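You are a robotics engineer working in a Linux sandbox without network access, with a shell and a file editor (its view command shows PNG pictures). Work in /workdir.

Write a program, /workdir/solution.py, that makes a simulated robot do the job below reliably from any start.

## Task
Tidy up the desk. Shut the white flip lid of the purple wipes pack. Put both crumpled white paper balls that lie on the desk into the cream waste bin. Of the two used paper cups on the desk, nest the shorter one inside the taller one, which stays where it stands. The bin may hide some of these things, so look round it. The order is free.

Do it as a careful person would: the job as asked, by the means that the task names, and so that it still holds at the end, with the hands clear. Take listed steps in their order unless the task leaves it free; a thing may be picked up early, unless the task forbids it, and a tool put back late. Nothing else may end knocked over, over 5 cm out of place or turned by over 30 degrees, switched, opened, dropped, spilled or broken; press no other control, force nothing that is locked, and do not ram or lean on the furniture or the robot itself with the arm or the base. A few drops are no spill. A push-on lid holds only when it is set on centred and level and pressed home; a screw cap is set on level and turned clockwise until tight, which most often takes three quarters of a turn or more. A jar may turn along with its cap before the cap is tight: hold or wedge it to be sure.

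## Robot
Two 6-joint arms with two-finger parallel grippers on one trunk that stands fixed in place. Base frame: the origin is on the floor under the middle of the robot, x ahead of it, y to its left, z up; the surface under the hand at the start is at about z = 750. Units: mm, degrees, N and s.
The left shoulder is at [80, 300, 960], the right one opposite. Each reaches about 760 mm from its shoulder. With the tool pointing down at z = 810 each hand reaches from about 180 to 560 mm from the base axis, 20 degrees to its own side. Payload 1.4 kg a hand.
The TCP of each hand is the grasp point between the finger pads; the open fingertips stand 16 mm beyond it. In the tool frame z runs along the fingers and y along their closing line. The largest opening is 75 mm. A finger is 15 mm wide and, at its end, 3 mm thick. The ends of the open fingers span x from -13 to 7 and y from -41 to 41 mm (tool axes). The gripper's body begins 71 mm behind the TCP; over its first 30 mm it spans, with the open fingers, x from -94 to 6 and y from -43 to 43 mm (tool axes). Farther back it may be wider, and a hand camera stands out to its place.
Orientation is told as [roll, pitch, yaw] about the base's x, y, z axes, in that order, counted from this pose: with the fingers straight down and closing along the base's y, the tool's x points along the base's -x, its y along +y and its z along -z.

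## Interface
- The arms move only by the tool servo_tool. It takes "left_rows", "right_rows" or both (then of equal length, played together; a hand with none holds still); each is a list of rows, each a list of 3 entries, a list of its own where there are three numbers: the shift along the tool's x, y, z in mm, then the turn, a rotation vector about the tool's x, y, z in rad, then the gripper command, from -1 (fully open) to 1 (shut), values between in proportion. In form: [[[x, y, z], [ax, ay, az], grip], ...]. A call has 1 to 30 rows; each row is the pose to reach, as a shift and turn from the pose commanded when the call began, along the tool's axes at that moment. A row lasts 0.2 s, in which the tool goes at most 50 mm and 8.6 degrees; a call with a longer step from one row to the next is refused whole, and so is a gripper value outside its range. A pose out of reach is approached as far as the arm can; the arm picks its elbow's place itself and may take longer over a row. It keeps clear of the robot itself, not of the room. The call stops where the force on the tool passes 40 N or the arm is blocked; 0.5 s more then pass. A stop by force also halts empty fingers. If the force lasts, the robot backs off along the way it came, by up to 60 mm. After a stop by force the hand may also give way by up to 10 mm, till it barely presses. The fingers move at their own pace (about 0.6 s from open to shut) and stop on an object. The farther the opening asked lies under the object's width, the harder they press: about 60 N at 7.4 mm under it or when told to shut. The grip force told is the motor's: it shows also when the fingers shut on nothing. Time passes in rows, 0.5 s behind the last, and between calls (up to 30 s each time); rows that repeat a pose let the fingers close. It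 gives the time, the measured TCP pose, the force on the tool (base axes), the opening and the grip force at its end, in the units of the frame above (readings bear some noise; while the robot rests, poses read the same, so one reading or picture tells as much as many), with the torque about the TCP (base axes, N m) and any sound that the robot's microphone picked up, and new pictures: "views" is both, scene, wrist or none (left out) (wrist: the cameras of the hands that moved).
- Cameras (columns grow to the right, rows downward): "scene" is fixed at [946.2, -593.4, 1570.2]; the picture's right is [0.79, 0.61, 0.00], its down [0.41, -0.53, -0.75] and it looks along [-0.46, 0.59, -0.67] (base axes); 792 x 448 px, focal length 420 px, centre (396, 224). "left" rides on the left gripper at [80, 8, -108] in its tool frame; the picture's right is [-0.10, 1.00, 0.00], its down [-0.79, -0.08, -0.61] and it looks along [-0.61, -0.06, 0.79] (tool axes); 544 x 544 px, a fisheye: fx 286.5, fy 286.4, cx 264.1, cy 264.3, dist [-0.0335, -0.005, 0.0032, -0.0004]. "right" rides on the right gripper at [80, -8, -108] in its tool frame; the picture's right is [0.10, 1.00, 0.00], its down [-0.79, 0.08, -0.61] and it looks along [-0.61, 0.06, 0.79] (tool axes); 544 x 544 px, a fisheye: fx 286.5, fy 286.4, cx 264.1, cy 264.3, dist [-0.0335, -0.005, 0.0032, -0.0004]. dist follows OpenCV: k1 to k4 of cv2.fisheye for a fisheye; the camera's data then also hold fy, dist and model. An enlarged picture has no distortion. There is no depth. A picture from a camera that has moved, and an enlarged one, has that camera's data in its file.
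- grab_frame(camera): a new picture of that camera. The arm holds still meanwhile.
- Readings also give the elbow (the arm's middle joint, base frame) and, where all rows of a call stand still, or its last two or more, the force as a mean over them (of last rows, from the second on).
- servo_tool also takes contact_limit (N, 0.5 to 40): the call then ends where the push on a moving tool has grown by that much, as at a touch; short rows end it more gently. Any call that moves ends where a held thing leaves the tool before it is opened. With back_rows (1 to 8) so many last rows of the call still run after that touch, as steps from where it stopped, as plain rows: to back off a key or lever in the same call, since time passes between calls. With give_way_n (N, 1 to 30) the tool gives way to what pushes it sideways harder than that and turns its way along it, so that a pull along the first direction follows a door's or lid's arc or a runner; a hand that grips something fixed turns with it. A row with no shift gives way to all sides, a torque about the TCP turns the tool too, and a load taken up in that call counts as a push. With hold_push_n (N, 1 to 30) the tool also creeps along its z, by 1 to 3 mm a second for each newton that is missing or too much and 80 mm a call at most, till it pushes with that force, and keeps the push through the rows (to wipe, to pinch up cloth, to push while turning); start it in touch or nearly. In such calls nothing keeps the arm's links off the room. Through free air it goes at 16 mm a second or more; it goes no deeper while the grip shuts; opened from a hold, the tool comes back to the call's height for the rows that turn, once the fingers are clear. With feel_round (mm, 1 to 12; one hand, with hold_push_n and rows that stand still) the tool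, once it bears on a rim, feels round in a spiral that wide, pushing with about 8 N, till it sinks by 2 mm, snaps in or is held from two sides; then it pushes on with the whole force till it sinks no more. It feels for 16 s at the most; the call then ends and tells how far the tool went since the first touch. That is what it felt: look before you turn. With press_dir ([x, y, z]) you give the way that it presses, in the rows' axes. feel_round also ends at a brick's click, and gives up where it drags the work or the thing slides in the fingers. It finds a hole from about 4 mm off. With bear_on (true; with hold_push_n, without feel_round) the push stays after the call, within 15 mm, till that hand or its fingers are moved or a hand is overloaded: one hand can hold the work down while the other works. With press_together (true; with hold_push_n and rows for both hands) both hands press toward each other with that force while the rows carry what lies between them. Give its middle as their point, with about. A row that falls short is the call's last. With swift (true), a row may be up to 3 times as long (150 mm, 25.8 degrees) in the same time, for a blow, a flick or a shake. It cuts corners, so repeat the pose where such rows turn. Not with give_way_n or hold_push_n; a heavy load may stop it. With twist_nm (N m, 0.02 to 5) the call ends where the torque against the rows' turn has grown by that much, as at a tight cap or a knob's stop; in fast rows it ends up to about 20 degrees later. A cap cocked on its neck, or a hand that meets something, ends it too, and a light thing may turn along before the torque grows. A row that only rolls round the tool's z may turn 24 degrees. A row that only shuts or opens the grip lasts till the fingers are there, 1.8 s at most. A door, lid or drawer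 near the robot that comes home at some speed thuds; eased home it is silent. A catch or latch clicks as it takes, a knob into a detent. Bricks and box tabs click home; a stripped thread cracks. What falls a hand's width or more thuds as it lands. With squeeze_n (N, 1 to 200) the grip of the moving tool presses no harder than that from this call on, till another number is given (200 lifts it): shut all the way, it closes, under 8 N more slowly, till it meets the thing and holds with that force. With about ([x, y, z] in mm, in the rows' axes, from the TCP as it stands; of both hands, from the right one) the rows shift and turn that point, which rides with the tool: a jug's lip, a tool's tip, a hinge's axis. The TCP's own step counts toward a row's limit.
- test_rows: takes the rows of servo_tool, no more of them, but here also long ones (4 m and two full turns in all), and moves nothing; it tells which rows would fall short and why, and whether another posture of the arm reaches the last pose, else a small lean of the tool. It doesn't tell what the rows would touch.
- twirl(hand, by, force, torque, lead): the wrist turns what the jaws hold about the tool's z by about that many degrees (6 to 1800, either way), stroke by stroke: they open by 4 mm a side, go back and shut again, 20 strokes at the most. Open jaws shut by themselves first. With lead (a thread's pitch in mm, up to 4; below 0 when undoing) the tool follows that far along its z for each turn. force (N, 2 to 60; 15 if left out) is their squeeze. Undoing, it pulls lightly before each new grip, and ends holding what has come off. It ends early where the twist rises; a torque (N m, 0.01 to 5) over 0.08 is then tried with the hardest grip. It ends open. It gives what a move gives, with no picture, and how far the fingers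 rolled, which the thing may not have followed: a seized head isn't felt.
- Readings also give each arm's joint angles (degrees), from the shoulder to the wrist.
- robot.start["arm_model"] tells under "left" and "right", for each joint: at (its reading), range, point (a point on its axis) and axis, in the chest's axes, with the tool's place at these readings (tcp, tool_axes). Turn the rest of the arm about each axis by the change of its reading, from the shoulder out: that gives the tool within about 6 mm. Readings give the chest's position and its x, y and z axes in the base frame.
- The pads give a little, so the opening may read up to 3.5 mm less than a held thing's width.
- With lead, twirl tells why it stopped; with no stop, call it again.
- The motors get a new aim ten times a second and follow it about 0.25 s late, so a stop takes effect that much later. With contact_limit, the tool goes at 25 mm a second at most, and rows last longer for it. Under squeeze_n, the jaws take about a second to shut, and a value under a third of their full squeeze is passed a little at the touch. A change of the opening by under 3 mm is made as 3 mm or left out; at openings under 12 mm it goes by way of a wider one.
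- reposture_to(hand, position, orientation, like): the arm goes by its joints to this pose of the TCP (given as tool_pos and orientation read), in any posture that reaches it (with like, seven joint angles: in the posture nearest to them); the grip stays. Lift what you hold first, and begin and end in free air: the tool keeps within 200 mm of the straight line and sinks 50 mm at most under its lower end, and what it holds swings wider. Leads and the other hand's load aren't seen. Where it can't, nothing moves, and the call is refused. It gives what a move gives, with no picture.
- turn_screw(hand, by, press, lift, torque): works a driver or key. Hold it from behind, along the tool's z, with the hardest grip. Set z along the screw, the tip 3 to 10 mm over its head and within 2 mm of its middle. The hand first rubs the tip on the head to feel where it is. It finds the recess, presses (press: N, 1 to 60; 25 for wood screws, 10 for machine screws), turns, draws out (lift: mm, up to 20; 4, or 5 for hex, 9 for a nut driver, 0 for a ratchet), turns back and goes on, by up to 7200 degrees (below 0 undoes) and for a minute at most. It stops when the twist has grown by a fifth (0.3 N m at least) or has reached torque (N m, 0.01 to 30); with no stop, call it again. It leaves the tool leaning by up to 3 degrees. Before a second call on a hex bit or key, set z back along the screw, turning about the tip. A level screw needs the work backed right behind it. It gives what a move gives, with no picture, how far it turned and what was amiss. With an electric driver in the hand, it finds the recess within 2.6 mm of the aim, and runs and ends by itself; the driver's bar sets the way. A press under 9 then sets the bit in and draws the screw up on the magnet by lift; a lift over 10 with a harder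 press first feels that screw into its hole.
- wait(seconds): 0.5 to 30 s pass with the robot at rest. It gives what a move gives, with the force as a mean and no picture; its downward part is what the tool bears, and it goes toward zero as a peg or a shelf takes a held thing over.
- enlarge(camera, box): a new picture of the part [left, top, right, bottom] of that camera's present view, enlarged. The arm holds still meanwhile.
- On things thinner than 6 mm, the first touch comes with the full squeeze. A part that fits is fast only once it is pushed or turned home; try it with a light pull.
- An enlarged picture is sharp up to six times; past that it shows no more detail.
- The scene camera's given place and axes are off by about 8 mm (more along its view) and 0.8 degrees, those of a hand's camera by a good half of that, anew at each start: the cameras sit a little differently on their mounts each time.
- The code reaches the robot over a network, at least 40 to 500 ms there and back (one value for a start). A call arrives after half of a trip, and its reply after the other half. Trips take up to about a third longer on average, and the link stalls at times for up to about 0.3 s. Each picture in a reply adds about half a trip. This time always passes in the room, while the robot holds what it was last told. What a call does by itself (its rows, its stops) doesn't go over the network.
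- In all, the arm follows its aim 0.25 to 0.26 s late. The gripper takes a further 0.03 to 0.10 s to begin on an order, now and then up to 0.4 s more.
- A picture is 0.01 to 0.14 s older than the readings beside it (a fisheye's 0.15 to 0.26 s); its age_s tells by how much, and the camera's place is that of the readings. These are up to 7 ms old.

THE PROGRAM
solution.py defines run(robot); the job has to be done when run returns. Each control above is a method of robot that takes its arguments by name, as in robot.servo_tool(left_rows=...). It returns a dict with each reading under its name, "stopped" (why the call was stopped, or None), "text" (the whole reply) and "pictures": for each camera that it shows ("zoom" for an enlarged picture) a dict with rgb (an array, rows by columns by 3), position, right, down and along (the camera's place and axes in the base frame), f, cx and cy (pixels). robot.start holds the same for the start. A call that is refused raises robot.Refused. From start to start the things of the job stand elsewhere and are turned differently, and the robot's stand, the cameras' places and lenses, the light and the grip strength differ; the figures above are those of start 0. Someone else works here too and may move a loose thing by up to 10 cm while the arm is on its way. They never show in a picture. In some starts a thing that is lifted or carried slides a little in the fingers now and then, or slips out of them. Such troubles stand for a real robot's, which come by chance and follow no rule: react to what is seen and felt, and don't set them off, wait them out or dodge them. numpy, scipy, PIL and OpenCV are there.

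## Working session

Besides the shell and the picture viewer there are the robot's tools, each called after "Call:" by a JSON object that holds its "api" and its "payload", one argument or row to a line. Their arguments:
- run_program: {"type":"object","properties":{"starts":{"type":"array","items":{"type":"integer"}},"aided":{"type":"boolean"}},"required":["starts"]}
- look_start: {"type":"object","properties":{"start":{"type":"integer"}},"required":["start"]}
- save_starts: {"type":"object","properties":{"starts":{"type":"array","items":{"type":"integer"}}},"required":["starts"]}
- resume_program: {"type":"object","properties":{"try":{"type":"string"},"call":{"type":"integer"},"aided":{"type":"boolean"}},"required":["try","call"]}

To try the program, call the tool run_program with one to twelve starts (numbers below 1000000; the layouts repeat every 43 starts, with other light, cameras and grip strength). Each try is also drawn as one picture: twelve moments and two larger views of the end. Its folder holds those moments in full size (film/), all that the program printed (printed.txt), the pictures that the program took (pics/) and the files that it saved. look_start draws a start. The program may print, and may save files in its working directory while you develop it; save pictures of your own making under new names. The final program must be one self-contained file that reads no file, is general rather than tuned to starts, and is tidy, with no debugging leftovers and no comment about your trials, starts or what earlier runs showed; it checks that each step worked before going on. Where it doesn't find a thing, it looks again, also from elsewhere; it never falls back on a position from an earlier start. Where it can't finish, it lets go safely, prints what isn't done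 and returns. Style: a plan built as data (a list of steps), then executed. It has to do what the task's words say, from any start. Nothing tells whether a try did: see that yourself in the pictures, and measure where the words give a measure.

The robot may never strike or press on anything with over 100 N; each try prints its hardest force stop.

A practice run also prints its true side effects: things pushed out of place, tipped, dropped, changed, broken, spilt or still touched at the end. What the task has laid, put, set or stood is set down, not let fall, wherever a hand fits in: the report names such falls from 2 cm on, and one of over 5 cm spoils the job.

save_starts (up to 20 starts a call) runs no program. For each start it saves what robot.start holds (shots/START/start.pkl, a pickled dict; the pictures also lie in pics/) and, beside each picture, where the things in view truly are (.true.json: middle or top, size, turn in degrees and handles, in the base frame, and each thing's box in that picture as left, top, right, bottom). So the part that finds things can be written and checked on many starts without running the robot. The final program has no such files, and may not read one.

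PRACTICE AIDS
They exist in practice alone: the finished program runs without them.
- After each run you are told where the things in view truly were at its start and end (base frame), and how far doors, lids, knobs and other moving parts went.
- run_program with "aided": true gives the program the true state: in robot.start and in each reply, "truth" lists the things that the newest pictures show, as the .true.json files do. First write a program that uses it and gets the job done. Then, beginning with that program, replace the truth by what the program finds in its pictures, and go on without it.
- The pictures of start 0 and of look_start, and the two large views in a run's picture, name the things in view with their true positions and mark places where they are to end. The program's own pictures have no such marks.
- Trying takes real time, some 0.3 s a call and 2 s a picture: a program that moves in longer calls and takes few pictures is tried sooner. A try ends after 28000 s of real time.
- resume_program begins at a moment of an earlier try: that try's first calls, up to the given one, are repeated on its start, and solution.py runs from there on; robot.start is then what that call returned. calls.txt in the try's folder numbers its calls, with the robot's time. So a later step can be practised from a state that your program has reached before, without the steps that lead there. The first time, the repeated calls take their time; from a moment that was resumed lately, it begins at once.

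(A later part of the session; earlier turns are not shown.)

```bash
cd /workdir && cat src/40_arm.py src/50_plan.py
```

```text
# ---------------------------------------------------------------- the arms

Posture = namedtuple("Posture", "elbow crook knuckle motor wrist tcp axes")
SHOULDER, UPPER_ARM, FOREARM, WRIST_LINK, STRAIGHT = 20.0, 264.0, 252.2, 74.0, 13.75
TCP_TO_WRIST = np.array([-44.1, 0.0, -166.2])
JOINT_RANGE = np.array([[-90, -70, 24, -84, -84, -113], [90, 110, 165, 84, 84, 113]])
JOINT_LEVER = np.array([11.0, 11.0, 8.0, 4.0, 3.0, 2.0])
JOINT_FRICTION = np.array([0.2, 0.85, 0.32, 0.22, 0.23, 0.2])
JOINT_SAG = np.array([0.0, 0.0, 0.17, 0.0, 0.0, 0.0])
OPEN = 75.0

# The edge of an open finger as its hand's camera sees it, in the tool frame.
FINGER_EDGE = np.array([[-42.6, 39.0, -28.1], [-16.2, 37.2, 1.2], [-4.0, 37.4, 15.1], [7.3, 37.5, 14.4], [6.6, 40.0, 12.2],
                        [6.4, 42.6, -1.7], [6.7, 44.4, -12.7], [6.9, 53.0, -33.7], [7.2, 59.1, -49.0]])
# Spheres (x, y, z, radius) that cover a finger, with y counted from its pad, and the gripper's body.
FINGER_SPHERES = np.array([
    [4, 1.5, 12, 3], [-2, 1.5, 12, 3], [3, 2.5, 0, 4], [-12, 2.5, 0, 4], [1, 4, -14, 6], [-13, 4, -14, 6], [-24, 4, -14, 6],
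    [-2, 8, -33, 9], [-20, 8, -33, 9], [-38, 8, -33, 9], [-5, 11, -52, 12], [-28, 11, -52, 12], [-55, 11, -52, 12],
    [-6, 13, -70, 13], [-31, 13, -70, 13], [-56, 13, -70, 13], [-82, 13, -70, 13]])
BODY_SPHERES = np.r_[grid([-10, -44, -78], [-30, 0, 30], [-88], [17]),
                     [[-44, 0, -120, 33], [-85, 0, -120, 22], [-44, 0, -166, 40]]]


def forward(joints):
    """The posture for joint angles, counted from the foot of the arm's first axis."""
    swing, lift, bend, pitch, sway, spin = np.moveaxis(joints, -1, 0)
    plane = rot(2, swing)
    elbow = SHOULDER * plane[..., 0] + UPPER_ARM * (plane @ rot(1, lift))[..., 2]
    knuckle = elbow + FOREARM * (plane @ rot(1, lift + bend - STRAIGHT))[..., 2]
    crook = knuckle - 245 * (plane @ rot(1, lift + bend))[..., 2]
    link = plane @ rot(1, lift + bend + pitch)
    wrist = knuckle + WRIST_LINK * link[..., 2]
    axes = link @ rot(0, -sway) @ rot(2, spin)
    return Posture(elbow, crook, knuckle, wrist - 80 * link[..., 0], wrist, wrist - apply(axes, TCP_TO_WRIST), axes)


def inverse(tcp, axes):
    """The elbow-up joint angles for a tool pose; out of reach, the elbow comes out straight."""
    wrist = tcp + apply(axes, TCP_TO_WRIST)
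    swing = bearing(wrist)
    local = rot(2, -swing) @ axes
    sway = np.degrees(np.arcsin(local[..., 1, 2].clip(-1, 1)))
    slope = np.arctan2(local[..., 0, 2], local[..., 2, 2]) % (2 * np.pi)
    spin = bearing((rot(0, sway) @ rot(1, -np.degrees(slope)) @ local)[..., 0])
    out = norm(wrist[..., :2]) - SHOULDER - WRIST_LINK * np.sin(slope)
    up = wrist[..., 2] - WRIST_LINK * np.cos(slope)
    bend = np.arccos(np.clip((out ** 2 + up ** 2 - UPPER_ARM ** 2 - FOREARM ** 2) / (2 * UPPER_ARM * FOREARM), -1, 1))
    lift = np.arctan2(out, up) - np.arctan2(FOREARM * np.sin(bend), UPPER_ARM + FOREARM * np.cos(bend))
    lift, bend = np.degrees(lift), np.degrees(bend) + STRAIGHT
    return np.stack([swing, lift, bend, np.degrees(slope) - lift - bend, sway, spin], -1)


def camera_mount(picture, tool):
    """Where a hand's camera sits on the tool, set right by the edges of the open fingers in its picture."""
    view = View(picture)
    place, axes = (view.position - tool.tcp) @ tool.axes, tool.axes.T @ view.axes
    light = blur(np.sqrt(view.rgb.mean(2)), 0.8)
    counts = [14, 8, 3, 1, 5, 5, 8, 8]
    steps = np.repeat(np.diff(FINGER_EDGE, axis=0), counts, axis=0)
    shares = np.concatenate([(np.arange(count) + 0.5) / count for count in counts])[:, None]
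    points = np.repeat(FINGER_EDGE[:-1], counts, axis=0) + shares * steps
    points, steps = np.r_[points, points * [1, -1, 1]], np.r_[steps, steps * [-1, 1, -1]]

    def pixels(shift, tilt=np.zeros(3)):
        return view.pixels((points - place - shift) @ axes @ turn(tilt))

    normals = unit(pixels(-0.01 * steps) - pixels(0))[:, ::-1] * [1, -1]
    shifts = grid(span(13, 1), span(13, 1), span(16, 2))
    tried = pixels(shifts[:, None])
    contrast = sample(light, tried + 2 * normals) - sample(light, tried - 2 * normals)
    change = np.r_[shifts[contrast.clip(-1, 2).sum(1).argmax()], 0, 0, 0]
    for _ in range(3):
        across = pixels(change[:3], change[3:]) + span(3, 0.1)[:, None, None] * normals
        contrast = sample(light, across + normals) - sample(light, across - normals)
        edge, clear = across[contrast.argmax(0), np.arange(len(points))], contrast.max(0) > 0.6
        change = least_squares(lambda trial: np.r_[2 * ((pixels(trial[:3], trial[3:]) - edge) * normals).sum(1)[clear],
                                                   trial / [4, 4, 5, 0.45, 0.45, 0.45]], change, loss="soft_l1").x
    return place + change[:3], axes @ turn(change[3:])


class Arm:
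    """One arm: where it truly is for given joint readings, and how to get it there against friction.

    Its errors are six joint offsets, the sag of three joints, and the shift, turn and scale (per
    cent) of the desk frame.  A Kalman filter learns them from the hand's camera."""

    USUAL_ERROR = np.array([0, -0.3, 0, 0, 0, 0, 0.3, 0.4, 0.4, 0, 0, 0, 0, 0])
    ERROR_SPREAD = np.array([0.8, 1.2, 1.8, 3, 2, 3.3, 0.5, 0.5, 0.7, 15, 15, 3, 1, 1.5])
    UNMODELLED = np.diag([1.0, 1.0, 1.0, 0.2, 0.2, 0.2]) ** 2
    PIVOT = np.array([550.0, 0.0, DESK])

    def __init__(self, robot, side):
        self.robot, self.side = robot, side
        self.outward = 1 if side == "left" else -1
        self.base = np.array(robot.start["chest position"]) + [60, 300 * self.outward, 0]
        self.error, self.doubt = self.USUAL_ERROR.copy(), np.diag(self.ERROR_SPREAD ** 2)
        self.opening, self.held = OPEN, None
        self._read(robot.start)
        self.aim, self.way = None, np.zeros(6)
        tool, picture = forward(self.joints), robot.start["pictures"][side]
        self.mount = camera_mount(picture, tool._replace(tcp=tool.tcp + self.base))
        self.wood = np.zeros(3, np.float32)
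        self.wood = self.view(picture).wood_colour()

    def _read(self, reply):
        signs = [-self.outward, 1, 1, 1, self.outward, -self.outward]
        self.readings = list(reply[self.side + "_joint angles"])
        self.joints = (np.delete(self.readings, 2) - [0, 0, 0, 0, 90, 0]) * signs
        self.width = reply[self.side + "_gripper_width"]

    @staticmethod
    def _levers(joints):
        """How hard the hand's weight pulls on the second, third and fourth joint; about 1 at full stretch."""
        plain = forward(joints)
        hand = norm((plain.wrist + plain.tcp)[..., :2]) / 2
        return np.stack([hand / 550, (hand - norm(plain.elbow[..., :2])) / 350,
                         (hand - norm(plain.knuckle[..., :2])) / 150], -1)

    def _offsets(self, joints, error):
        return error[:6] + (self._levers(joints) * error[6:9]) @ np.eye(6)[1:4]

    def posture(self, joints=None, error=None):
        joints = self.joints if joints is None else joints
        error = self.error if error is None else error
        *places, axes = forward(joints + self._offsets(joints, error))
        frame = rot(2, error[12])
        return Posture(*[self.PIVOT + error[9:12] + (1 + error[13] / 100) * apply(frame, place + self.base - self.PIVOT)
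                         for place in places], frame @ axes)

    def solve(self, tcp, axes):
        """The joint readings that put the tool there, and whether they are within the arm's range."""
        frame = rot(2, -self.error[12])
        tcp = apply(frame, tcp - self.PIVOT - self.error[9:12]) / (1 + self.error[13] / 100) + self.PIVOT - self.base
        true = inverse(tcp, frame @ axes)
        joints = true - self._offsets(true, self.error)
        within = ((joints > JOINT_RANGE[0]) & (joints < JOINT_RANGE[1])).all(-1)
        return joints, within & (true[..., 2] > JOINT_RANGE[0, 2] - 3)

    @property
    def load(self):
        """What the hand holds (held, in the tool frame), in the desk frame."""
        tool = self.posture()
        return self.held and self.held.moved(tool.tcp, tool.axes)

    @load.setter
    def load(self, thing):
        tool = self.posture()
        self.held = thing and thing.moved(-tool.tcp @ tool.axes, tool.axes.T)

    def hand_spheres(self, opening):
        finger = FINGER_SPHERES + [0, opening / 2, 0, 0]
        stalk = np.linspace([20, 0, -120, 7], [*(self.mount[0] + [-10, 0, -8]), 7], 4)
        camera = [[*(self.mount[0] + [4, 0, -5]), 16]]
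        return np.r_[finger, finger * [1, -1, 1, 1], BODY_SPHERES, stalk, camera]

    def spheres(self, joints, tool_spheres):
        """Centres and radii of spheres that cover the given ones on the tool, the wrist and the forearm."""
        posture = self.posture(joints)
        hand = posture.tcp[..., None, :] + tool_spheres[:, :3] @ np.swapaxes(posture.axes, -1, -2)
        links = [*np.linspace(posture.motor, posture.wrist, 3)[:2], (posture.knuckle + posture.wrist) / 2,
                 *np.linspace(posture.knuckle, posture.crook, 8), posture.elbow]
        return (np.concatenate([hand, np.stack(links, -2)], -2),
                np.r_[tool_spheres[:, 3], 42, 36, 40, 43, 38, 34, 32, 32, 32, 34, 40, 45])

    def camera(self, joints=None, error=None):
        error = self.error if error is None else error
        tool = self.posture(joints, error)
        return tool.tcp + (1 + error[13] / 100) * apply(tool.axes, self.mount[0]), tool.axes @ self.mount[1]

    def view(self, picture=None):
        """What the hand's camera shows, less the hand itself."""
        picture = picture or self.robot.grab_frame(camera=self.side)["pictures"][self.side]
        view = View(picture, *self.mount)
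        finger = np.r_[FINGER_EDGE, [[-80, 37.5, -66], [7, 64, -66]]] - [0, (OPEN - self.width) / 2, 0]
        body = grid([-94, -40, 6], span(54, 18), [-70, -90, -130])
        hand = sum(view.outline_mask(part) for part in (finger, finger * [1, -1, 1], body))
        view.usable[cv2.dilate(hand, disc(3)) > 0] = 0
        view.position, view.axes = self.camera()
        view.wood = self.wood
        return view

    def learn(self, view, desk_map, joints=None):
        """Correct the arm's errors by a view that its camera took at these joint readings."""
        view.position, view.axes = self.camera(joints)
        nudged = [self.camera(joints, self.error + nudge) for nudge in 0.01 * np.eye(len(self.error))]
        slopes = np.array([np.r_[place - view.position, turn_of(axes @ view.axes.T)] for place, axes in nudged]).T / 0.01
        expected = slopes @ self.doubt @ slopes.T + self.UNMODELLED
        found = desk_map.register(view, expected + self.UNMODELLED)
        if found is None:
            return False
        change, covariance = found
        weight = np.linalg.inv(expected + covariance)
        if change @ weight @ change > 40:
            self.doubt = self.doubt + np.diag(self.ERROR_SPREAD ** 2) / 25
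            return False
        gain = self.doubt @ slopes.T @ weight
        self.error = self.error + gain @ change
        self.doubt = self.doubt - gain @ slopes @ self.doubt + np.diag(self.ERROR_SPREAD ** 2) / 2500
        view.position, view.axes = self.camera(joints)
        return True

    def _anchor(self):
        """Command the pose that the arm is in, so that its aim is known from here on."""
        self.aim, self.way = self.joints, np.zeros(6)
        tool = forward(self.joints)
        angles = Rotation.from_matrix(tool.axes @ attitude(0, 0).T).as_euler("xyz", degrees=True)
        try:
            self._read(self.robot.reposture_to(hand=self.side, position=(tool.tcp + self.base).tolist(),
                                               orientation=angles.tolist(), like=self.readings))
        except self.robot.Refused as refusal:
            note("anchor refused", refusal)  #D
            pass
        note("  anchor", self.joints - self.aim)  #D

    def _servo(self, steps, **options):
        rows = [[shift.tolist(), spin.tolist(), 1 - 2 * self.opening / OPEN] for shift, spin in steps]
        reply = self.robot.servo_tool(**{self.side + "_rows": rows}, **options)
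        self._read(reply)
        if reply["stopped"]:
            self.aim = None
        return reply

    def grip(self, opening, rows=3, **options):
        self.opening = float(np.clip(opening, 0, OPEN))
        return self._servo(np.zeros((rows, 2, 3)), **options)

    def play(self, path, pace=20.0, trim=False, **options):
        """Go through the joint readings of path, by pace millimetres a row, aiming past them by the friction.

        With trim, a joint that goes on the same way as before is just aimed farther by what it lacks."""
        if self.aim is None:
            self._anchor()
        before = self.joints  #D
        at, aims = self.joints, [self.aim]
        for joints in path:
            moves, way = np.abs(joints - at) > 0.09, np.sign(joints - at)
            friction = JOINT_FRICTION * [1, self._levers(joints)[0], 1, 1, 1, 1]
            aim = np.where(trim & (way == self.way), aims[-1] + joints - at, joints - JOINT_SAG + way * friction)
            self.way, at = np.where(moves, way, self.way), np.where(moves, joints, at)
            aims.extend(np.linspace(aims[-1], np.where(moves, aim, aims[-1]), 41)[1:])
        self.aim, tool = aims[-1], forward(np.array(aims))
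        turns = norm(turn_of(tool.axes[1:] @ np.swapaxes(tool.axes[:-1], 1, 2)))
        length = np.r_[0, np.cumsum(np.maximum(norm(np.diff(tool.tcp, axis=0)), 5 * turns) + 1e-6)]
        count = int(np.clip(np.ceil(length[-1] / pace), 1, 29))
        rows = np.searchsorted(length, length[-1] * np.r_[1:count + 1, count] / count - 1e-9)
        reply = self._servo(zip((tool.tcp[rows] - tool.tcp[0]) @ tool.axes[0],
                                np.radians(turn_of(tool.axes[0].T @ tool.axes[rows]))), **options)
        note("  play", count, "want", path[-1] - before, "left", path[-1] - self.joints, self.posture(path[-1]).tcp - self.posture().tcp, "at", self.joints[1:3], reply["stopped"] or "") if DEBUG.get("play") else 0  #D
        return reply

    def line(self, tcp, axes=None):
        """Joint readings along the straight line from where the tool is to that pose."""
        now = self.posture()
        spin = np.zeros(3) if axes is None else turn_of(axes @ now.axes.T)
        shares = np.linspace(0, 1, 2 + int(max(norm(tcp - now.tcp), 4 * norm(spin)) / 10))[1:, None]
        joints, _ = self.solve(now.tcp + shares * (tcp - now.tcp), turn(shares * spin) @ now.axes)
        return joints.clip(*(JOINT_RANGE + [[-3], [3]]))

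    def move(self, path, pace=20.0, within=4.0):
        """Play a path and make up for what the arm lags at its end."""
        for attempt in range(3):
            stopped = self.play(path, pace, trim=attempt > 0)["stopped"]
            lag = norm(self.posture(path[-1]).tcp - self.posture().tcp)
            if stopped or lag > 30:
                self.aim = None
                raise Failed(f"the {self.side} arm was held up: {stopped or 'it lags behind'}")
            if lag < within:
                return
            path, pace = path[-1:], min(pace, 8.0)

# ---------------------------------------------------------------- keeping clear

class Room:
    """What one arm has to keep clear of, with its fingers so far open and with what it holds."""

    MARGIN = 20.0
    BOUNDS = np.array([[140.0, -610.0], [2000.0, 505.0]])

    def __init__(self, arm, things, opening=None):
        self.arm, self.things = arm, things
        self.tool = arm.hand_spheres(arm.width if opening is None else opening)
        if arm.held:
            self.tool = np.r_[self.tool, arm.held.spheres()]

    def clearance(self, joints, desk_weight=1.0):
        centres, radii = self.arm.spheres(joints, self.tool)
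        gaps = np.minimum(centres[..., :2] - self.BOUNDS[0], self.BOUNDS[1] - centres[..., :2])
        gaps[..., len(self.tool):, 0] = np.inf
        gaps = gaps.min(-1)
        for thing in self.things:
            gaps = np.minimum(gaps, thing.gap(centres))
        return np.minimum(gaps - radii, desk_weight * (centres[..., 2] - radii - DESK)).min(-1)

    def rate(self, axes, *places):
        """For each tool attitude, the least room at the given TCP places; -inf where one is out of reach.

        The desk's height is well known, so room over it counts double.  A joint near its end has little room."""
        solved = [self.arm.solve(np.broadcast_to(place, (len(axes), 3)), axes) for place in places]
        rating = np.where(np.all([within for _, within in solved], 0), np.inf, -np.inf)
        for joints, _ in solved:
            rating = np.minimum(rating, 4 + 2 * np.minimum(joints - JOINT_RANGE[0], JOINT_RANGE[1] - joints).min(-1))
            for part in np.array_split(np.flatnonzero(rating > 0), len(axes) // 2000 + 1):
                rating[part] = np.minimum(rating[part], self.clearance(joints[part], 2.0))
        return rating

    def _waypoints(self, ends, upright):
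        count, random = 2500, np.random.default_rng(1)
        near = self.arm.posture(ends[random.integers(2, size=count)])
        spread = random.uniform(0.1, 1, count)
        tcp = near.tcp + spread[:, None] * random.normal([-90, 0, 80], 130, (count, 3))
        pitch = rot(1, spread * random.normal(0, 0 if upright else 25, count))
        joints, within = self.arm.solve(tcp, rot(2, spread * random.normal(0, 35, count)) @ near.axes @ pitch)
        joints = joints[within]
        return joints[self.clearance(joints) > self.MARGIN][:160]

    def route(self, tcp, axes, upright=False):
        """Joint readings to go through to that pose, or None.  Near either end the margin may be less."""
        goal, reachable = self.arm.solve(tcp, axes)
        if not reachable:
            return None
        ends = np.array([self.arm.joints, goal])
        nodes = np.r_[ends, self._waypoints(ends, upright)]
        at_ends, end_places = self.clearance(ends), self.arm.posture(ends)

        def free(first, last):
            joints = np.linspace(first, last, 3 + int(np.abs(last - first) @ JOINT_LEVER / 10))
            places = self.arm.posture(joints)
            away = np.maximum(norm(places.tcp[:, None] - end_places.tcp), norm(places.wrist[:, None] - end_places.wrist))
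            return (self.clearance(joints) > np.minimum((at_ends + 0.1 * away).min(1) - 2, self.MARGIN)).all()

        costs, passed = norm((nodes[:, None] - nodes) * JOINT_LEVER) + 60, set()
        for _ in range(900):
            _, previous = dijkstra(costs, indices=1, return_predecessors=True)
            if previous[0] < 0:
                return None
            chain = [0]
            while chain[-1] != 1:
                chain.append(previous[chain[-1]])
            for leg in zip(chain, chain[1:]):
                if leg not in passed and not free(*nodes[list(leg)]):
                    costs[leg] = costs[leg[::-1]] = np.inf
                    break
                passed.add(leg)
            else:
                return nodes[chain[1:]]
        return None

    def go(self, tcp, axes, within=4.0):
        """Take the tool to that pose; a held cup stays upright."""
        route = self.route(tcp, axes, upright=isinstance(self.arm.held, Vessel))
        if route is None:
            raise Failed(f"there is no free way for the {self.arm.side} arm")
        for joints in route[:-1]:
            self.arm.move([joints], within=7.0)
        self.arm.move(route[-1:], within=within)
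```

```bash
cd /workdir && cat src/60_job.py src/65_balls.py
```

```text
# ---------------------------------------------------------------- knowing the desk

# Where a hand goes to look round: x, y to its own side, height, yaw to its own side, tilt.
LOOKOUTS = [(450, 380, 190, -25, 25), (560, 360, 190, -35, 30), (330, 340, 180, -10, 10), (330, 240, 190, -30, 10),
            (560, 330, 180, 10, 45), (640, 250, 200, -40, 50), (270, 130, 200, -35, 10), (400, 400, 220, 10, 20)]


class Desk:
    """The robot, and what it knows of the things on the desk."""

    def __init__(self, robot):
        self.arms = [Arm(robot, side) for side in ("left", "right")]
        self.scene, self.map = SceneCamera(robot), DeskMap()
        self.unlearnt = [(arm, arm.view(robot.start["pictures"][arm.side]), arm.joints) for arm in self.arms]
        self.overview = self.bin = self.short = self.tall = self.pack = None
        self.balls, self.binned = [], 0
        self.nested = self.clicked = self.surveyed = False

    def things(self, *but):
        return [thing for thing in (self.bin, self.short, self.tall, self.pack, *self.balls) if thing and thing not in but]

    def missing(self):
        found = {"the bin": self.bin, "the short cup": self.short or self.nested, "the tall cup": self.tall,
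                 "the wipes pack": self.pack, "a paper ball": len(self.balls) + self.binned >= 2}
        return [name for name, thing in found.items() if not thing]

    def room(self, arm, *but, opening=None, unknown=False):
        other = next(one for one in self.arms if one is not arm).posture()
        extra = [Ball((other.tcp + other.wrist) / 2, 150.0)] + [Level(130.0)] * unknown
        return Room(arm, self.things(*but) + extra, opening)

    def arms_for(self, place):
        return sorted(self.arms, key=lambda arm: norm(place - arm.base))

    def look(self, arm):
        """A view of that hand's camera, by which the arm also learns where it is."""
        view = arm.view()
        before = view.position  #D
        learnt = arm.learn(view, self.map)
        note("look", arm.side, learnt, view.position - before)  #D
        return view

    def park(self, arm):
        """Draw the arm back to its own side, out of the scene camera's way."""
        if arm.opening < OPEN and self.room(arm, opening=OPEN).clearance(arm.joints) > 5:
            arm.grip(OPEN)
        place, axes = np.array([235.0, 375 * arm.outward, DESK + 200]), attitude(20 * arm.outward, 5)
        if norm(arm.posture().tcp - place) < 40:
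            return
        if not self.bin:
            arm.move(arm.line(place, axes), within=10)
        else:
            self.room(arm).go(place, axes, within=10)

    def take_in(self, view):
        """Add what the view shows of the things that are still missing."""
        self.bin = self.bin or find_bin(view)
        view = view.without([thing for thing in [self.bin] if thing and view.fisheye])
        if not (self.tall and (self.short or self.nested)):
            self.sort_cups(find_cups(view))
        views = [self.overview, view] if view.fisheye else [view]
        self.pack = self.pack or find_pack([one.without(self.things()) for one in views])
        for ball in find_balls(view.without(self.things())):
            if len(self.balls) + self.binned * view.fisheye < 2:
                self.balls.append(ball)
        self.binned = min(self.binned, 2 - len(self.balls))

    def sort_cups(self, cups):
        """Tell the short cup from the tall one among fits of both kinds."""
        known = [cup for cup in (self.short, self.tall) if cup]
        cups = [fits for fits in cups if all(norm(fits[0][0].foot - cup.foot) > 50 for cup in known)]
        cups = sorted(cups, key=lambda fits: -max(share for _, share in fits))[:2 - len(known)]
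        note("cups", *[(f[0][0].foot, round(f[0][1], 2), round(f[1][1], 2)) for f in cups])  #D
        for (short, as_short), (tall, as_tall) in sorted(cups, key=lambda fits: -abs(fits[0][1] - fits[1][1])):
            if not self.short and not self.nested and (self.tall or as_short > as_tall):
                self.short = short
            elif not self.tall:
                self.tall = tall

    def survey(self):
        """Find all things anew with the scene camera; look round with the hands for what it does not show."""
        for arm in self.arms:
            self.park(arm)
        self.overview = self.scene.view(grid(*WORK_AREA.T, [DESK, DESK + 120]), 1.4)
        last_bin, last_pack = self.bin, self.pack
        self.bin, self.short, self.balls = None, None, []
        self.tall = self.tall if self.nested else None
        self.pack = last_pack if self.clicked else None
        self.take_in(self.overview)
        keep("survey", self.overview, *self.things())  #D
        first = bool(self.unlearnt)
        if first:
            self.map.add(self.overview)
        while self.unlearnt:
            arm, view, joints = self.unlearnt.pop()
            if arm.learn(view, self.map, joints):
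                self.take_in(view)
        if not self.bin:
            self.bin = last_bin
            raise Failed("the bin is not to be seen")
        for arm in self.arms:
            self.look_round(arm, 2 * first)
        if self.pack and last_pack and not self.pack.lid_open:
            self.pack.yaw += 180 * round((last_pack.yaw - self.pack.yaw) / 180)
        self.surveyed = True
        note("survey", self.missing(), *[(type(t).__name__, t.middle) for t in self.things()])  #D

    def find_again(self, arm, vessel):
        """A standing vessel near its last place, as the scene camera or the hand's camera shows it."""
        around = np.concatenate([vessel.outline() + shift for shift in grid([-110, 110], [-110, 110], [0])])
        for view in filter(None, [self.scene.view(around, 1.4), arm.view()]):
            view = view.without([arm.load] if arm.load else [])
            guesses = [vessel] + [guess for guess in rim_candidates(view, vessel.cone, 5) if norm(guess.foot - vessel.foot) < 140]
            found, share = max((fit_standing(view, guess, 16) for guess in guesses), key=lambda fit: fit[1])
            note("again", vessel.cone.height, found.foot, found.foot - vessel.foot, share); keep("again", view, found)  #D
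            if share > (0.4 if vessel.cone is BIN else 0.65):
                return found
        raise Failed("the bin or the tall cup is no longer to be seen")

    def look_round(self, arm, least):
        for x, y, height, yaw, tilt in LOOKOUTS:
            if least <= 0 and not self.missing():
                break
            room = self.room(arm, unknown=bool(self.missing()))
            place, axes = np.array([x, y * arm.outward, DESK + height]), attitude(yaw * arm.outward, tilt)
            if room.rate(axes[None], place)[0] > 25 and room.route(place, axes) is not None:
                room.go(place, axes, within=10)
                view = arm.view()
                if arm.learn(view, self.map):
                    least -= 1
                    if self.missing():
                        self.take_in(view)
                keep("round", view, *self.things())  #D
        self.park(arm)


# ---------------------------------------------------------------- binning the balls

Grip = namedtuple("Grip", "score room arm thing axes depth")
BALL_SQUEEZE = 9.0
RUN_UP = 62.0


def best_grip(grips, least_room, what):
    grips = [grip for grip in grips if grip.room >= least_room]
    if not grips:
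        raise Failed(f"there is too little room at {what}")
    return max(grips, key=lambda grip: grip.score)


def ball_grip(ball, axes, depth):
    """The TCP that puts the pads that far past the ball's middle."""
    return ball.middle + 5 * UP + depth * axes[..., 2]


def ball_grips(desk, arm, ball):
    yaw, tilt, roll = grid(span(90, 9), np.arange(5, 75, 4), span(60, 15)).T
    axes = attitude(yaw, tilt, roll)
    for depth in (0, -7, -14):
        grip = ball_grip(ball, axes, depth)
        rating = desk.room(arm, ball, opening=OPEN).rate(axes, grip, grip - RUN_UP * axes[..., 2])
        awry = 0.03 * np.abs(yaw - bearing(ball.middle - arm.base)) + 0.06 * tilt + 12 * np.abs(axes[:, 2, 1])
        score = np.minimum(rating, 15) + 0.5 * depth - awry
        best = score.argmax()
        note("ball grip", arm.side, ball.middle, depth, yaw[best], tilt[best], roll[best], rating[best]) if rating[best] > 0 else 0  #D
        yield Grip(score[best], rating[best], arm, ball, axes[best], depth)


def sight_ball(view, ball):
    """The ball, set right across the line of sight of a hand's camera."""
    found = fit_paper(view, ball.middle, range(round(ball.radius) - 5, round(ball.radius) + 6))
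    keep("ball", view, found[0] if found else ball)  #D
    if not found or abs(found[0].radius - ball.radius) > 4.4:
        raise Failed("a paper ball is not where it was")
    return Ball(found[0].middle, ball.radius)


def pick_ball(desk, grip):
    arm, axes = grip.arm, grip.axes
    arm.grip(OPEN)
    desk.room(arm).go(ball_grip(grip.thing, axes, grip.depth - RUN_UP), axes)
    ball = sight_ball(desk.look(arm), grip.thing)
    places = [ball_grip(ball, axes, grip.depth - short) for short in (RUN_UP - 15, 0)]
    for place in places:
        place[2] = max(place[2], ball_grip(grip.thing, axes, grip.depth)[2] - 2)
    if desk.room(arm, grip.thing).rate(axes[None], *places)[0] < min(grip.room - 6, 4):
        raise Failed("a paper ball has moved to where the hand does not fit")
    for place in places:
        arm.move(arm.line(place, axes), pace=9, within=3)
    keep("at", arm.view(), ball)  #D
    desk.balls.remove(grip.thing)
    arm.grip(0, rows=8, squeeze_n=BALL_SQUEEZE)
    note("gripped", arm.width)  #D
    arm.load = ball
    arm.move(arm.line(places[-1] - RUN_UP * axes[:, 2]), pace=10, within=8)
    keep("lifted", arm.view(), arm.load)  #D
    check_hold(arm, 6)


def check_hold(arm, least_width):
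    arm.grip(0, rows=2)
    if arm.width < least_width:
        arm.held = None
        raise Failed(f"the {arm.side} fingers are empty")


def plan_drop(desk, arm):
    """TCP places over the bin and in its mouth, and the tool's axes."""
    yaw, tilt, aside, sunk = grid(span(90, 10), np.arange(5, 65, 5), [0, 25, 50], [-10, 10, 30]).T
    axes, toward = attitude(yaw, tilt), bearing(desk.bin.foot - arm.base)
    inside = desk.bin.foot - aside[:, None] * heading(toward) + (BIN.height - sunk)[:, None] * UP
    above = inside + (sunk + 65)[:, None] * UP
    rating = desk.room(arm, opening=OPEN).rate(axes, inside, above)
    best = np.argmax(np.minimum(rating, 28) + 0.12 * sunk - 0.1 * aside - 0.1 * tilt - 0.03 * np.abs(yaw - toward))
    note("drop", yaw[best], tilt[best], aside[best], sunk[best], rating[best])  #D
    if rating[best] < 10:
        raise Failed("the bin is out of reach")
    return above[best], inside[best], axes[best]


def drop_ball(desk, arm):
    for _ in range(3):
        above, inside, axes = plan_drop(desk, arm)
        desk.room(arm).go(above, axes, within=8)
        planned, desk.bin = desk.bin, desk.find_again(arm, desk.bin)
        if norm(desk.bin.foot - planned.foot) < 10:
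            break
    else:
        raise Failed("the bin does not stay in its place")
    check_hold(arm, 6)
    arm.move(arm.line(inside, axes), pace=12, within=8)
    arm.held = None
    arm.grip(OPEN, rows=6)
    keep("dropped", arm.view(), desk.bin)  #D
    desk.binned += 1
    arm.move(arm.line(above, axes), within=10)


def bin_ball(desk, least_room):
    if not desk.balls:
        raise Failed("a paper ball is not to be found")
    grips = [grip for ball in desk.balls for arm in desk.arms for grip in ball_grips(desk, arm, ball)]
    grip = best_grip(grips, least_room, "a paper ball")
    desk.surveyed = False
    with putting_back(desk, grip.arm, ball_grip(grip.thing, grip.axes, grip.depth), grip.axes, -RUN_UP * grip.axes[:, 2]):
        pick_ball(desk, grip)
        drop_ball(desk, grip.arm)


@contextmanager
def putting_back(desk, arm, place, axes, lift):
    """If the step fails with its thing still in the hand, set that down where it was taken."""
    try:
        yield
    except Failed as trouble:
        note("trouble", trouble)  #D
        if arm.held:
            check_hold(arm, 6)
            desk.room(arm).go(place + lift, axes)
            arm.move(arm.line(place, axes), pace=6)
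            let_go(arm, axes[:, 2] if isinstance(arm.held, Ball) else heading(bearing(axes[:, 2])))
        raise


def let_go(arm, approach):
    """Open the fingers little by little, and draw them back the way they came."""
    arm.held = None
    for opening in (arm.width + 3.2, arm.width + 6.4, arm.width + 9.6, OPEN):
        arm.grip(opening)
    arm.move(arm.line(arm.posture().tcp - 55 * approach), pace=6, within=8)
```

```bash
cd /workdir && cat src/70_cups.py src/75_lid.py src/90_main.py
```

```text
# ---------------------------------------------------------------- nesting the cups

FINGERTIP = np.array([1.5, 0.0, 14.0])
CUP_SQUEEZE = 4.0
SEAT = 13.0  # how high the fingertips are over the tall cup's rim when they let go


def cup_grip(cup, axes, depth):
    """The TCP that puts the fingertips just past the cup's axis, that far under its rim."""
    return cup.foot + UP * (cup.cone.height - depth) + 3 * heading(bearing(axes[..., 2])) - axes @ FINGERTIP


def cup_grips(desk, arm):
    """Grips on the short cup from the side, so tilted that the hand also reaches the tall cup with it."""
    yaws, tilts = span(85, 5), np.arange(46, 89, 2)
    yaw, tilt = grid(yaws, tilts).T
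    axes, back = attitude(yaw, tilt), heading(yaw)
    seat = cup_grip(desk.tall, axes, -SEAT)
    placing = desk.room(arm, desk.short, desk.tall, opening=OPEN).rate(axes, seat, seat + UP * 70, seat - 55 * back)
    placing = np.minimum(placing, 25).reshape(len(yaws), -1).max(0)
    lean = np.abs(tilts - tilts[:, None])
    choice = np.argmax(placing - np.where(lean > 12, np.inf, lean), 1)
    placing, lean = np.tile(placing[choice], len(yaws)), np.tile(np.abs(tilts - tilts[choice]), len(yaws))
    for depth in (40, 34, 28, 22):
        grip = cup_grip(desk.short, axes, depth)
        picking = desk.room(arm, desk.short, opening=OPEN).rate(axes, grip, grip - 65 * back, grip + UP * 40)
        room = np.minimum(picking, placing)
        awry = 0.5 * lean + 0.03 * np.abs(yaw - bearing(desk.short.foot - arm.base)) + 0.06 * np.abs(tilt - 66)
        score = np.minimum(room, 20) + 0.1 * np.minimum(picking, 30) + 0.2 * depth - awry
        best = score.argmax()
        note("nest plan", arm.side, depth, yaw[best], tilt[best], lean[best], picking[best], placing[best]) if room[best] > 0 else 0  #D
        yield Grip(score[best], room[best], arm, desk.short, axes[best], depth)


def sight_cup(view, cup, doubt):
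    """A standing cup as a hand's camera shows it from near by; None where it is no longer there."""
    rough, _ = fit_vessel(view, cup, [doubt, doubt, 4, 0, 0])
    seen, share = fit_vessel(view, rough, [4, 4, 4, 1, 1], search=False)
    keep("cup", view, seen); note("cup", cup.cone.height, seen.foot, seen.middle - cup.middle, turn_of(seen.lean), share)  #D
    return Vessel(cup.cone, seen.middle - UP * cup.cone.height / 2) if share > 0.62 else None


def sight_held(arm):
    """See how the cup sits in the fingers, which squeeze it to an oval."""
    check_hold(arm, 45)
    view, cup = arm.view(), arm.load
    guesses = [Vessel(cup.cone, cup.foot, cup.lean, (1 + squash / 2.5, 1 - squash, 1)) for squash in (0.04, 0.07, 0.1, 0.13, 0.16)]
    seen, share = max((fit_vessel(view, guess, [6, 1.5, 12, 2, 8]) for guess in guesses), key=lambda fit: fit[1])
    keep("held", view, seen); note("held", seen.oval[1], (seen.middle - cup.middle) @ cup.lean, turn_of(cup.lean.T @ seen.lean), share, arm.width)  #D
    if share > 0.6:
        arm.load = seen


def pick_cup(desk, grip):
    arm, axes, cup = grip.arm, grip.axes, grip.thing
    yaw = bearing(axes[:, 2])
    arm.grip(OPEN)
    desk.room(arm).go(cup_grip(cup, axes, grip.depth - 5) - 65 * heading(yaw), axes)
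    desk.look(arm)
    for short, doubt in ((36, 14), (14, 6), (0, 5)):
        cup = sight_cup(arm.view(), cup, doubt)
        if not cup:
            raise Failed("the short cup is not where it was")
        arm.move(arm.line(cup_grip(cup, axes, grip.depth) - short * heading(yaw), axes), pace=7, within=2.5)
    cup = sight_cup(arm.view(), cup, 5) or cup
    off = (cup_grip(cup, axes, grip.depth) - arm.posture().tcp) @ rot(2, yaw)
    note("off", off)  #D
    desk.short = None
    arm.grip(0, rows=8, squeeze_n=CUP_SQUEEZE)
    arm.load = Vessel(cup.cone, cup.foot - off[1] * heading(yaw + 90), rot(2, yaw))
    arm.move(arm.line(arm.posture().tcp + UP * 30), pace=8, within=8)
    sight_held(arm)


def over_tall(tall, held, axes, height):
    """The TCP that puts the held cup on the tall one's axis, with the fingertips that high over its rim."""
    tip, inside = axes @ FINGERTIP, axes @ held.place(UP * 20)
    return np.concatenate([tall.foot[:2] - inside[..., :2], tall.foot[2] + tall.cone.height + height - tip[..., 2:]], -1)


def hanging(held):
    """How far the held cup's foot is under the fingertips."""
    return held.local(FINGERTIP)[2]


def plan_placing(desk, arm):
    """Tool axes with which the held cup stands upright, or nearly, over the tall one."""
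    upright = turn(np.degrees(np.cross(arm.load.lean[:, 2], UP))) @ arm.posture().axes
    yaw, lean = grid(span(85, 2.5), span(14, 1)).T
    axes = rot(2, yaw) @ rot(1, lean) @ rot(2, -bearing(upright[:, 2])) @ upright
    seat, hover = (over_tall(desk.tall, arm.held, axes, height) for height in (SEAT, hanging(arm.held) + 20))
    rating = desk.room(arm, desk.tall, opening=OPEN).rate(axes, seat, hover, seat - 55 * heading(yaw))
    best = np.argmax(np.minimum(rating, 24) - 0.8 * np.abs(lean) - 0.03 * np.abs(yaw - bearing(desk.tall.foot - arm.base)))
    note("placing", yaw[best], lean[best], rating[best], hanging(arm.held))  #D
    if rating[best] < 3:
        raise Failed("the tall cup is out of reach")
    return axes[best]


def hover_cup(desk, arm):
    """Bring the held cup over the tall one.  Gives that as the hand sees it, and the tool's axes."""
    for _ in range(4):
        axes, before = plan_placing(desk, arm), arm.held
        desk.room(arm).go(over_tall(desk.tall, arm.held, axes, hanging(arm.held) + 20), axes, within=6)
        sight_held(arm)
        tall = sight_cup(arm.view().without([arm.load]), desk.tall, 16)
        if not tall:
            desk.tall = desk.find_again(arm, desk.tall)
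        elif norm(turn_of(before.lean.T @ arm.held.lean)) < 4:
            return tall, axes
    raise Failed("the cups do not keep their places")


def sink_cup(arm, tall, axes):
    """Lower the held cup into the tall one, with a look at each stage, and let go."""
    for height in (hanging(arm.held) + 6, hanging(arm.held) - 12, (hanging(arm.held) - 12 + SEAT) / 2):
        arm.move(arm.line(over_tall(tall, arm.held, axes, height), axes), pace=6, within=3.5)
        tall = sight_cup(arm.view().without([arm.load]), tall, 6) or tall
        note("  over", arm.posture().tcp - over_tall(tall, arm.held, axes, height))  #D
    arm.move(arm.line(over_tall(tall, arm.held, axes, SEAT), axes), pace=4, within=5)
    sight_cup(arm.view().without([arm.load]), tall, 6); note("  over", arm.posture().tcp - over_tall(tall, arm.held, axes, SEAT))  #D
    let_go(arm, heading(bearing(axes[:, 2])))
    return tall


def sight_stack(view, tall):
    """Both cups as one cone, whose height tells how deep the short one sits; None if they do not show so."""
    guesses = [Vessel(TALL_CUP._replace(height=float(height)), tall.foot) for height in range(115, 185, 5)]
    stack, share = max((fit_vessel(view, guess, [8, 8, 1.5, 0, 0]) for guess in guesses), key=lambda fit: fit[1])
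    keep("stack", view, stack); note("stack", stack.cone.height, stack.foot - tall.foot, share)  #D
    return stack if share > 0.45 else None


def nest_cups(desk, least_room):
    if not (desk.short and desk.tall):
        raise Failed("a cup is not to be found")
    grip = best_grip([grip for arm in desk.arms for grip in cup_grips(desk, arm)], least_room, "the cups")
    arm, desk.surveyed = grip.arm, False
    with putting_back(desk, arm, cup_grip(grip.thing, grip.axes, grip.depth), grip.axes, 30 * UP):
        pick_cup(desk, grip)
        tall = sink_cup(arm, *hover_cup(desk, arm))
    stack = sight_stack(arm.view(), tall) or sight_stack(desk.scene.view(tall.outline(70), 2.0), tall)
    desk.tall = stack or tall
    desk.nested = bool(stack) and TALL_CUP.height + 5 < stack.cone.height < TALL_CUP.height + SHORT_CUP.height / 2
    if not desk.nested:
        raise Failed("the short cup does not sit in the tall one")


# ---------------------------------------------------------------- shutting the lid

# The way of the fingertips, from the hinge: across the pack and up.  It starts behind the lid and ends on it.
LID_SWEEP = np.array([[0, 46, 47], [0, -4, 42], [0, -36, 34], [0, -43, 14], [0, -43, 3]], float)
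LID_PRESSES = (14, 24, 36, 50)  # how far the hand is aimed into the lid, in turn, till the catch clicks


def lid_sweep(pack, axes):
    return [pack.place(Pack.HINGE + point) - axes @ [3, 0, 16] for point in LID_SWEEP]


def lid_grips(desk, arm):
    pack = desk.pack
    yaw, tilt = grid(span(60, 5), np.arange(10, 60, 2.5)).T
    axes = attitude(yaw, tilt)
    sweep = lid_sweep(pack, axes)
    rating = desk.room(arm, pack, opening=0).rate(axes, *sweep, sweep[-1] - 30 * UP, sweep[-1] + 50 * UP)
    rating = np.minimum(rating, desk.room(arm, opening=0).rate(axes, sweep[0], lid_lookout(pack, axes)))
    score = np.minimum(rating, 25) - 0.1 * tilt - 6 * np.abs(np.sin(np.radians(yaw - pack.yaw)))
    best = score.argmax()
    note("lid", arm.side, yaw[best], tilt[best], rating[best]) if rating[best] > 0 else 0  #D
    yield Grip(score[best], rating[best], arm, pack, axes[best], 0)


def lid_lookout(pack, axes):
    return lid_sweep(pack, axes)[0] + 55 * heading(pack.yaw + 90) - 25 * axes[..., 2]


def sight_lid(view, pack):
    """The pack, set right by its open lid in the view of a hand's camera."""
    seen, evidence = best_pack(pack, partial(lid_evidence, view), (12, 1.5, span(6, 2)), (1.5, 0.5, span(2, 1)))
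    keep("lid", view, seen); note("lid seen", seen.foot - pack.foot, seen.yaw - pack.yaw, evidence)  #D
    if evidence < 0.2:
        raise Failed("the lid is not where it was")
    return seen


def shut_lid(desk, least_room):
    if not desk.pack:
        raise Failed("the wipes pack is not to be found")
    grip = best_grip([grip for arm in desk.arms for grip in lid_grips(desk, arm)], least_room, "the wipes pack")
    arm, axes, pack, desk.surveyed = grip.arm, grip.axes, grip.thing, False
    arm.grip(0, rows=6, squeeze_n=15)
    desk.room(arm).go(lid_lookout(pack, axes), axes)
    view = desk.look(arm)
    if pack.lid_open:
        pack = sight_lid(view, pack)
    *swing, touch = lid_sweep(pack, axes)
    for place in swing:
        arm.move(arm.line(place, axes), pace=8, within=5)
    pack.lid_open, desk.pack = False, pack
    keep("lid", arm.view(), pack)  #D
    for depth in LID_PRESSES:
        reply = arm.play([arm.solve(touch - depth * UP, axes)[0]], pace=4)
        note("press", depth, arm.posture().tcp - touch, reply[arm.side + "_force"], reply["stopped"], "click" in reply["text"])  #D
        desk.clicked = "click" in reply["text"]
        if desk.clicked or reply["stopped"]:
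            break
    arm.move(arm.line(touch + 50 * UP, axes), pace=10, within=10)
    keep("lid", arm.view(), pack)  #D
    if not desk.clicked:
        raise Failed("the lid's catch did not click")


# ---------------------------------------------------------------- the job

Step = namedtuple("Step", "what act done")
PLAN = [
    Step("put a paper ball into the bin", bin_ball, lambda desk: desk.binned >= 1),
    Step("put the other paper ball into the bin", bin_ball, lambda desk: desk.binned >= 2),
    Step("shut the lid of the wipes pack", shut_lid, lambda desk: desk.clicked),
    Step("nest the short cup in the tall one", nest_cups, lambda desk: desk.nested),
]
# The plan is gone through once for each of these.  A step that has less room than this waits for a later round.
ROUNDS = (12, 12, 8, 6, 4, 4, 3)


def attempt(what, action, *arguments):
    """Do one thing; tell whether it went well."""
    try:
        note("==", what, *arguments[1:])  #D
        action(*arguments)
    except Failed as trouble:
        print(f"Could not {what} this time: {trouble}.")
        note("FAILED", what, trouble)  #D
        return False
    return True


def run(robot):
    DEBUG["out"] = open("out.txt", "w")  #D
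    desk = Desk(robot)
    for least_room in ROUNDS:
        for step in PLAN:
            if desk.surveyed or attempt("look over the desk", desk.survey):
                if not step.done(desk):
                    attempt(step.what, step.act, desk, least_room)
    left = [step.what for step in PLAN if not step.done(desk)]
    print("Not done: " + "; ".join(left) + "." if left else "The desk is tidy.")
    note("END", left, time.process_time())  #D
```

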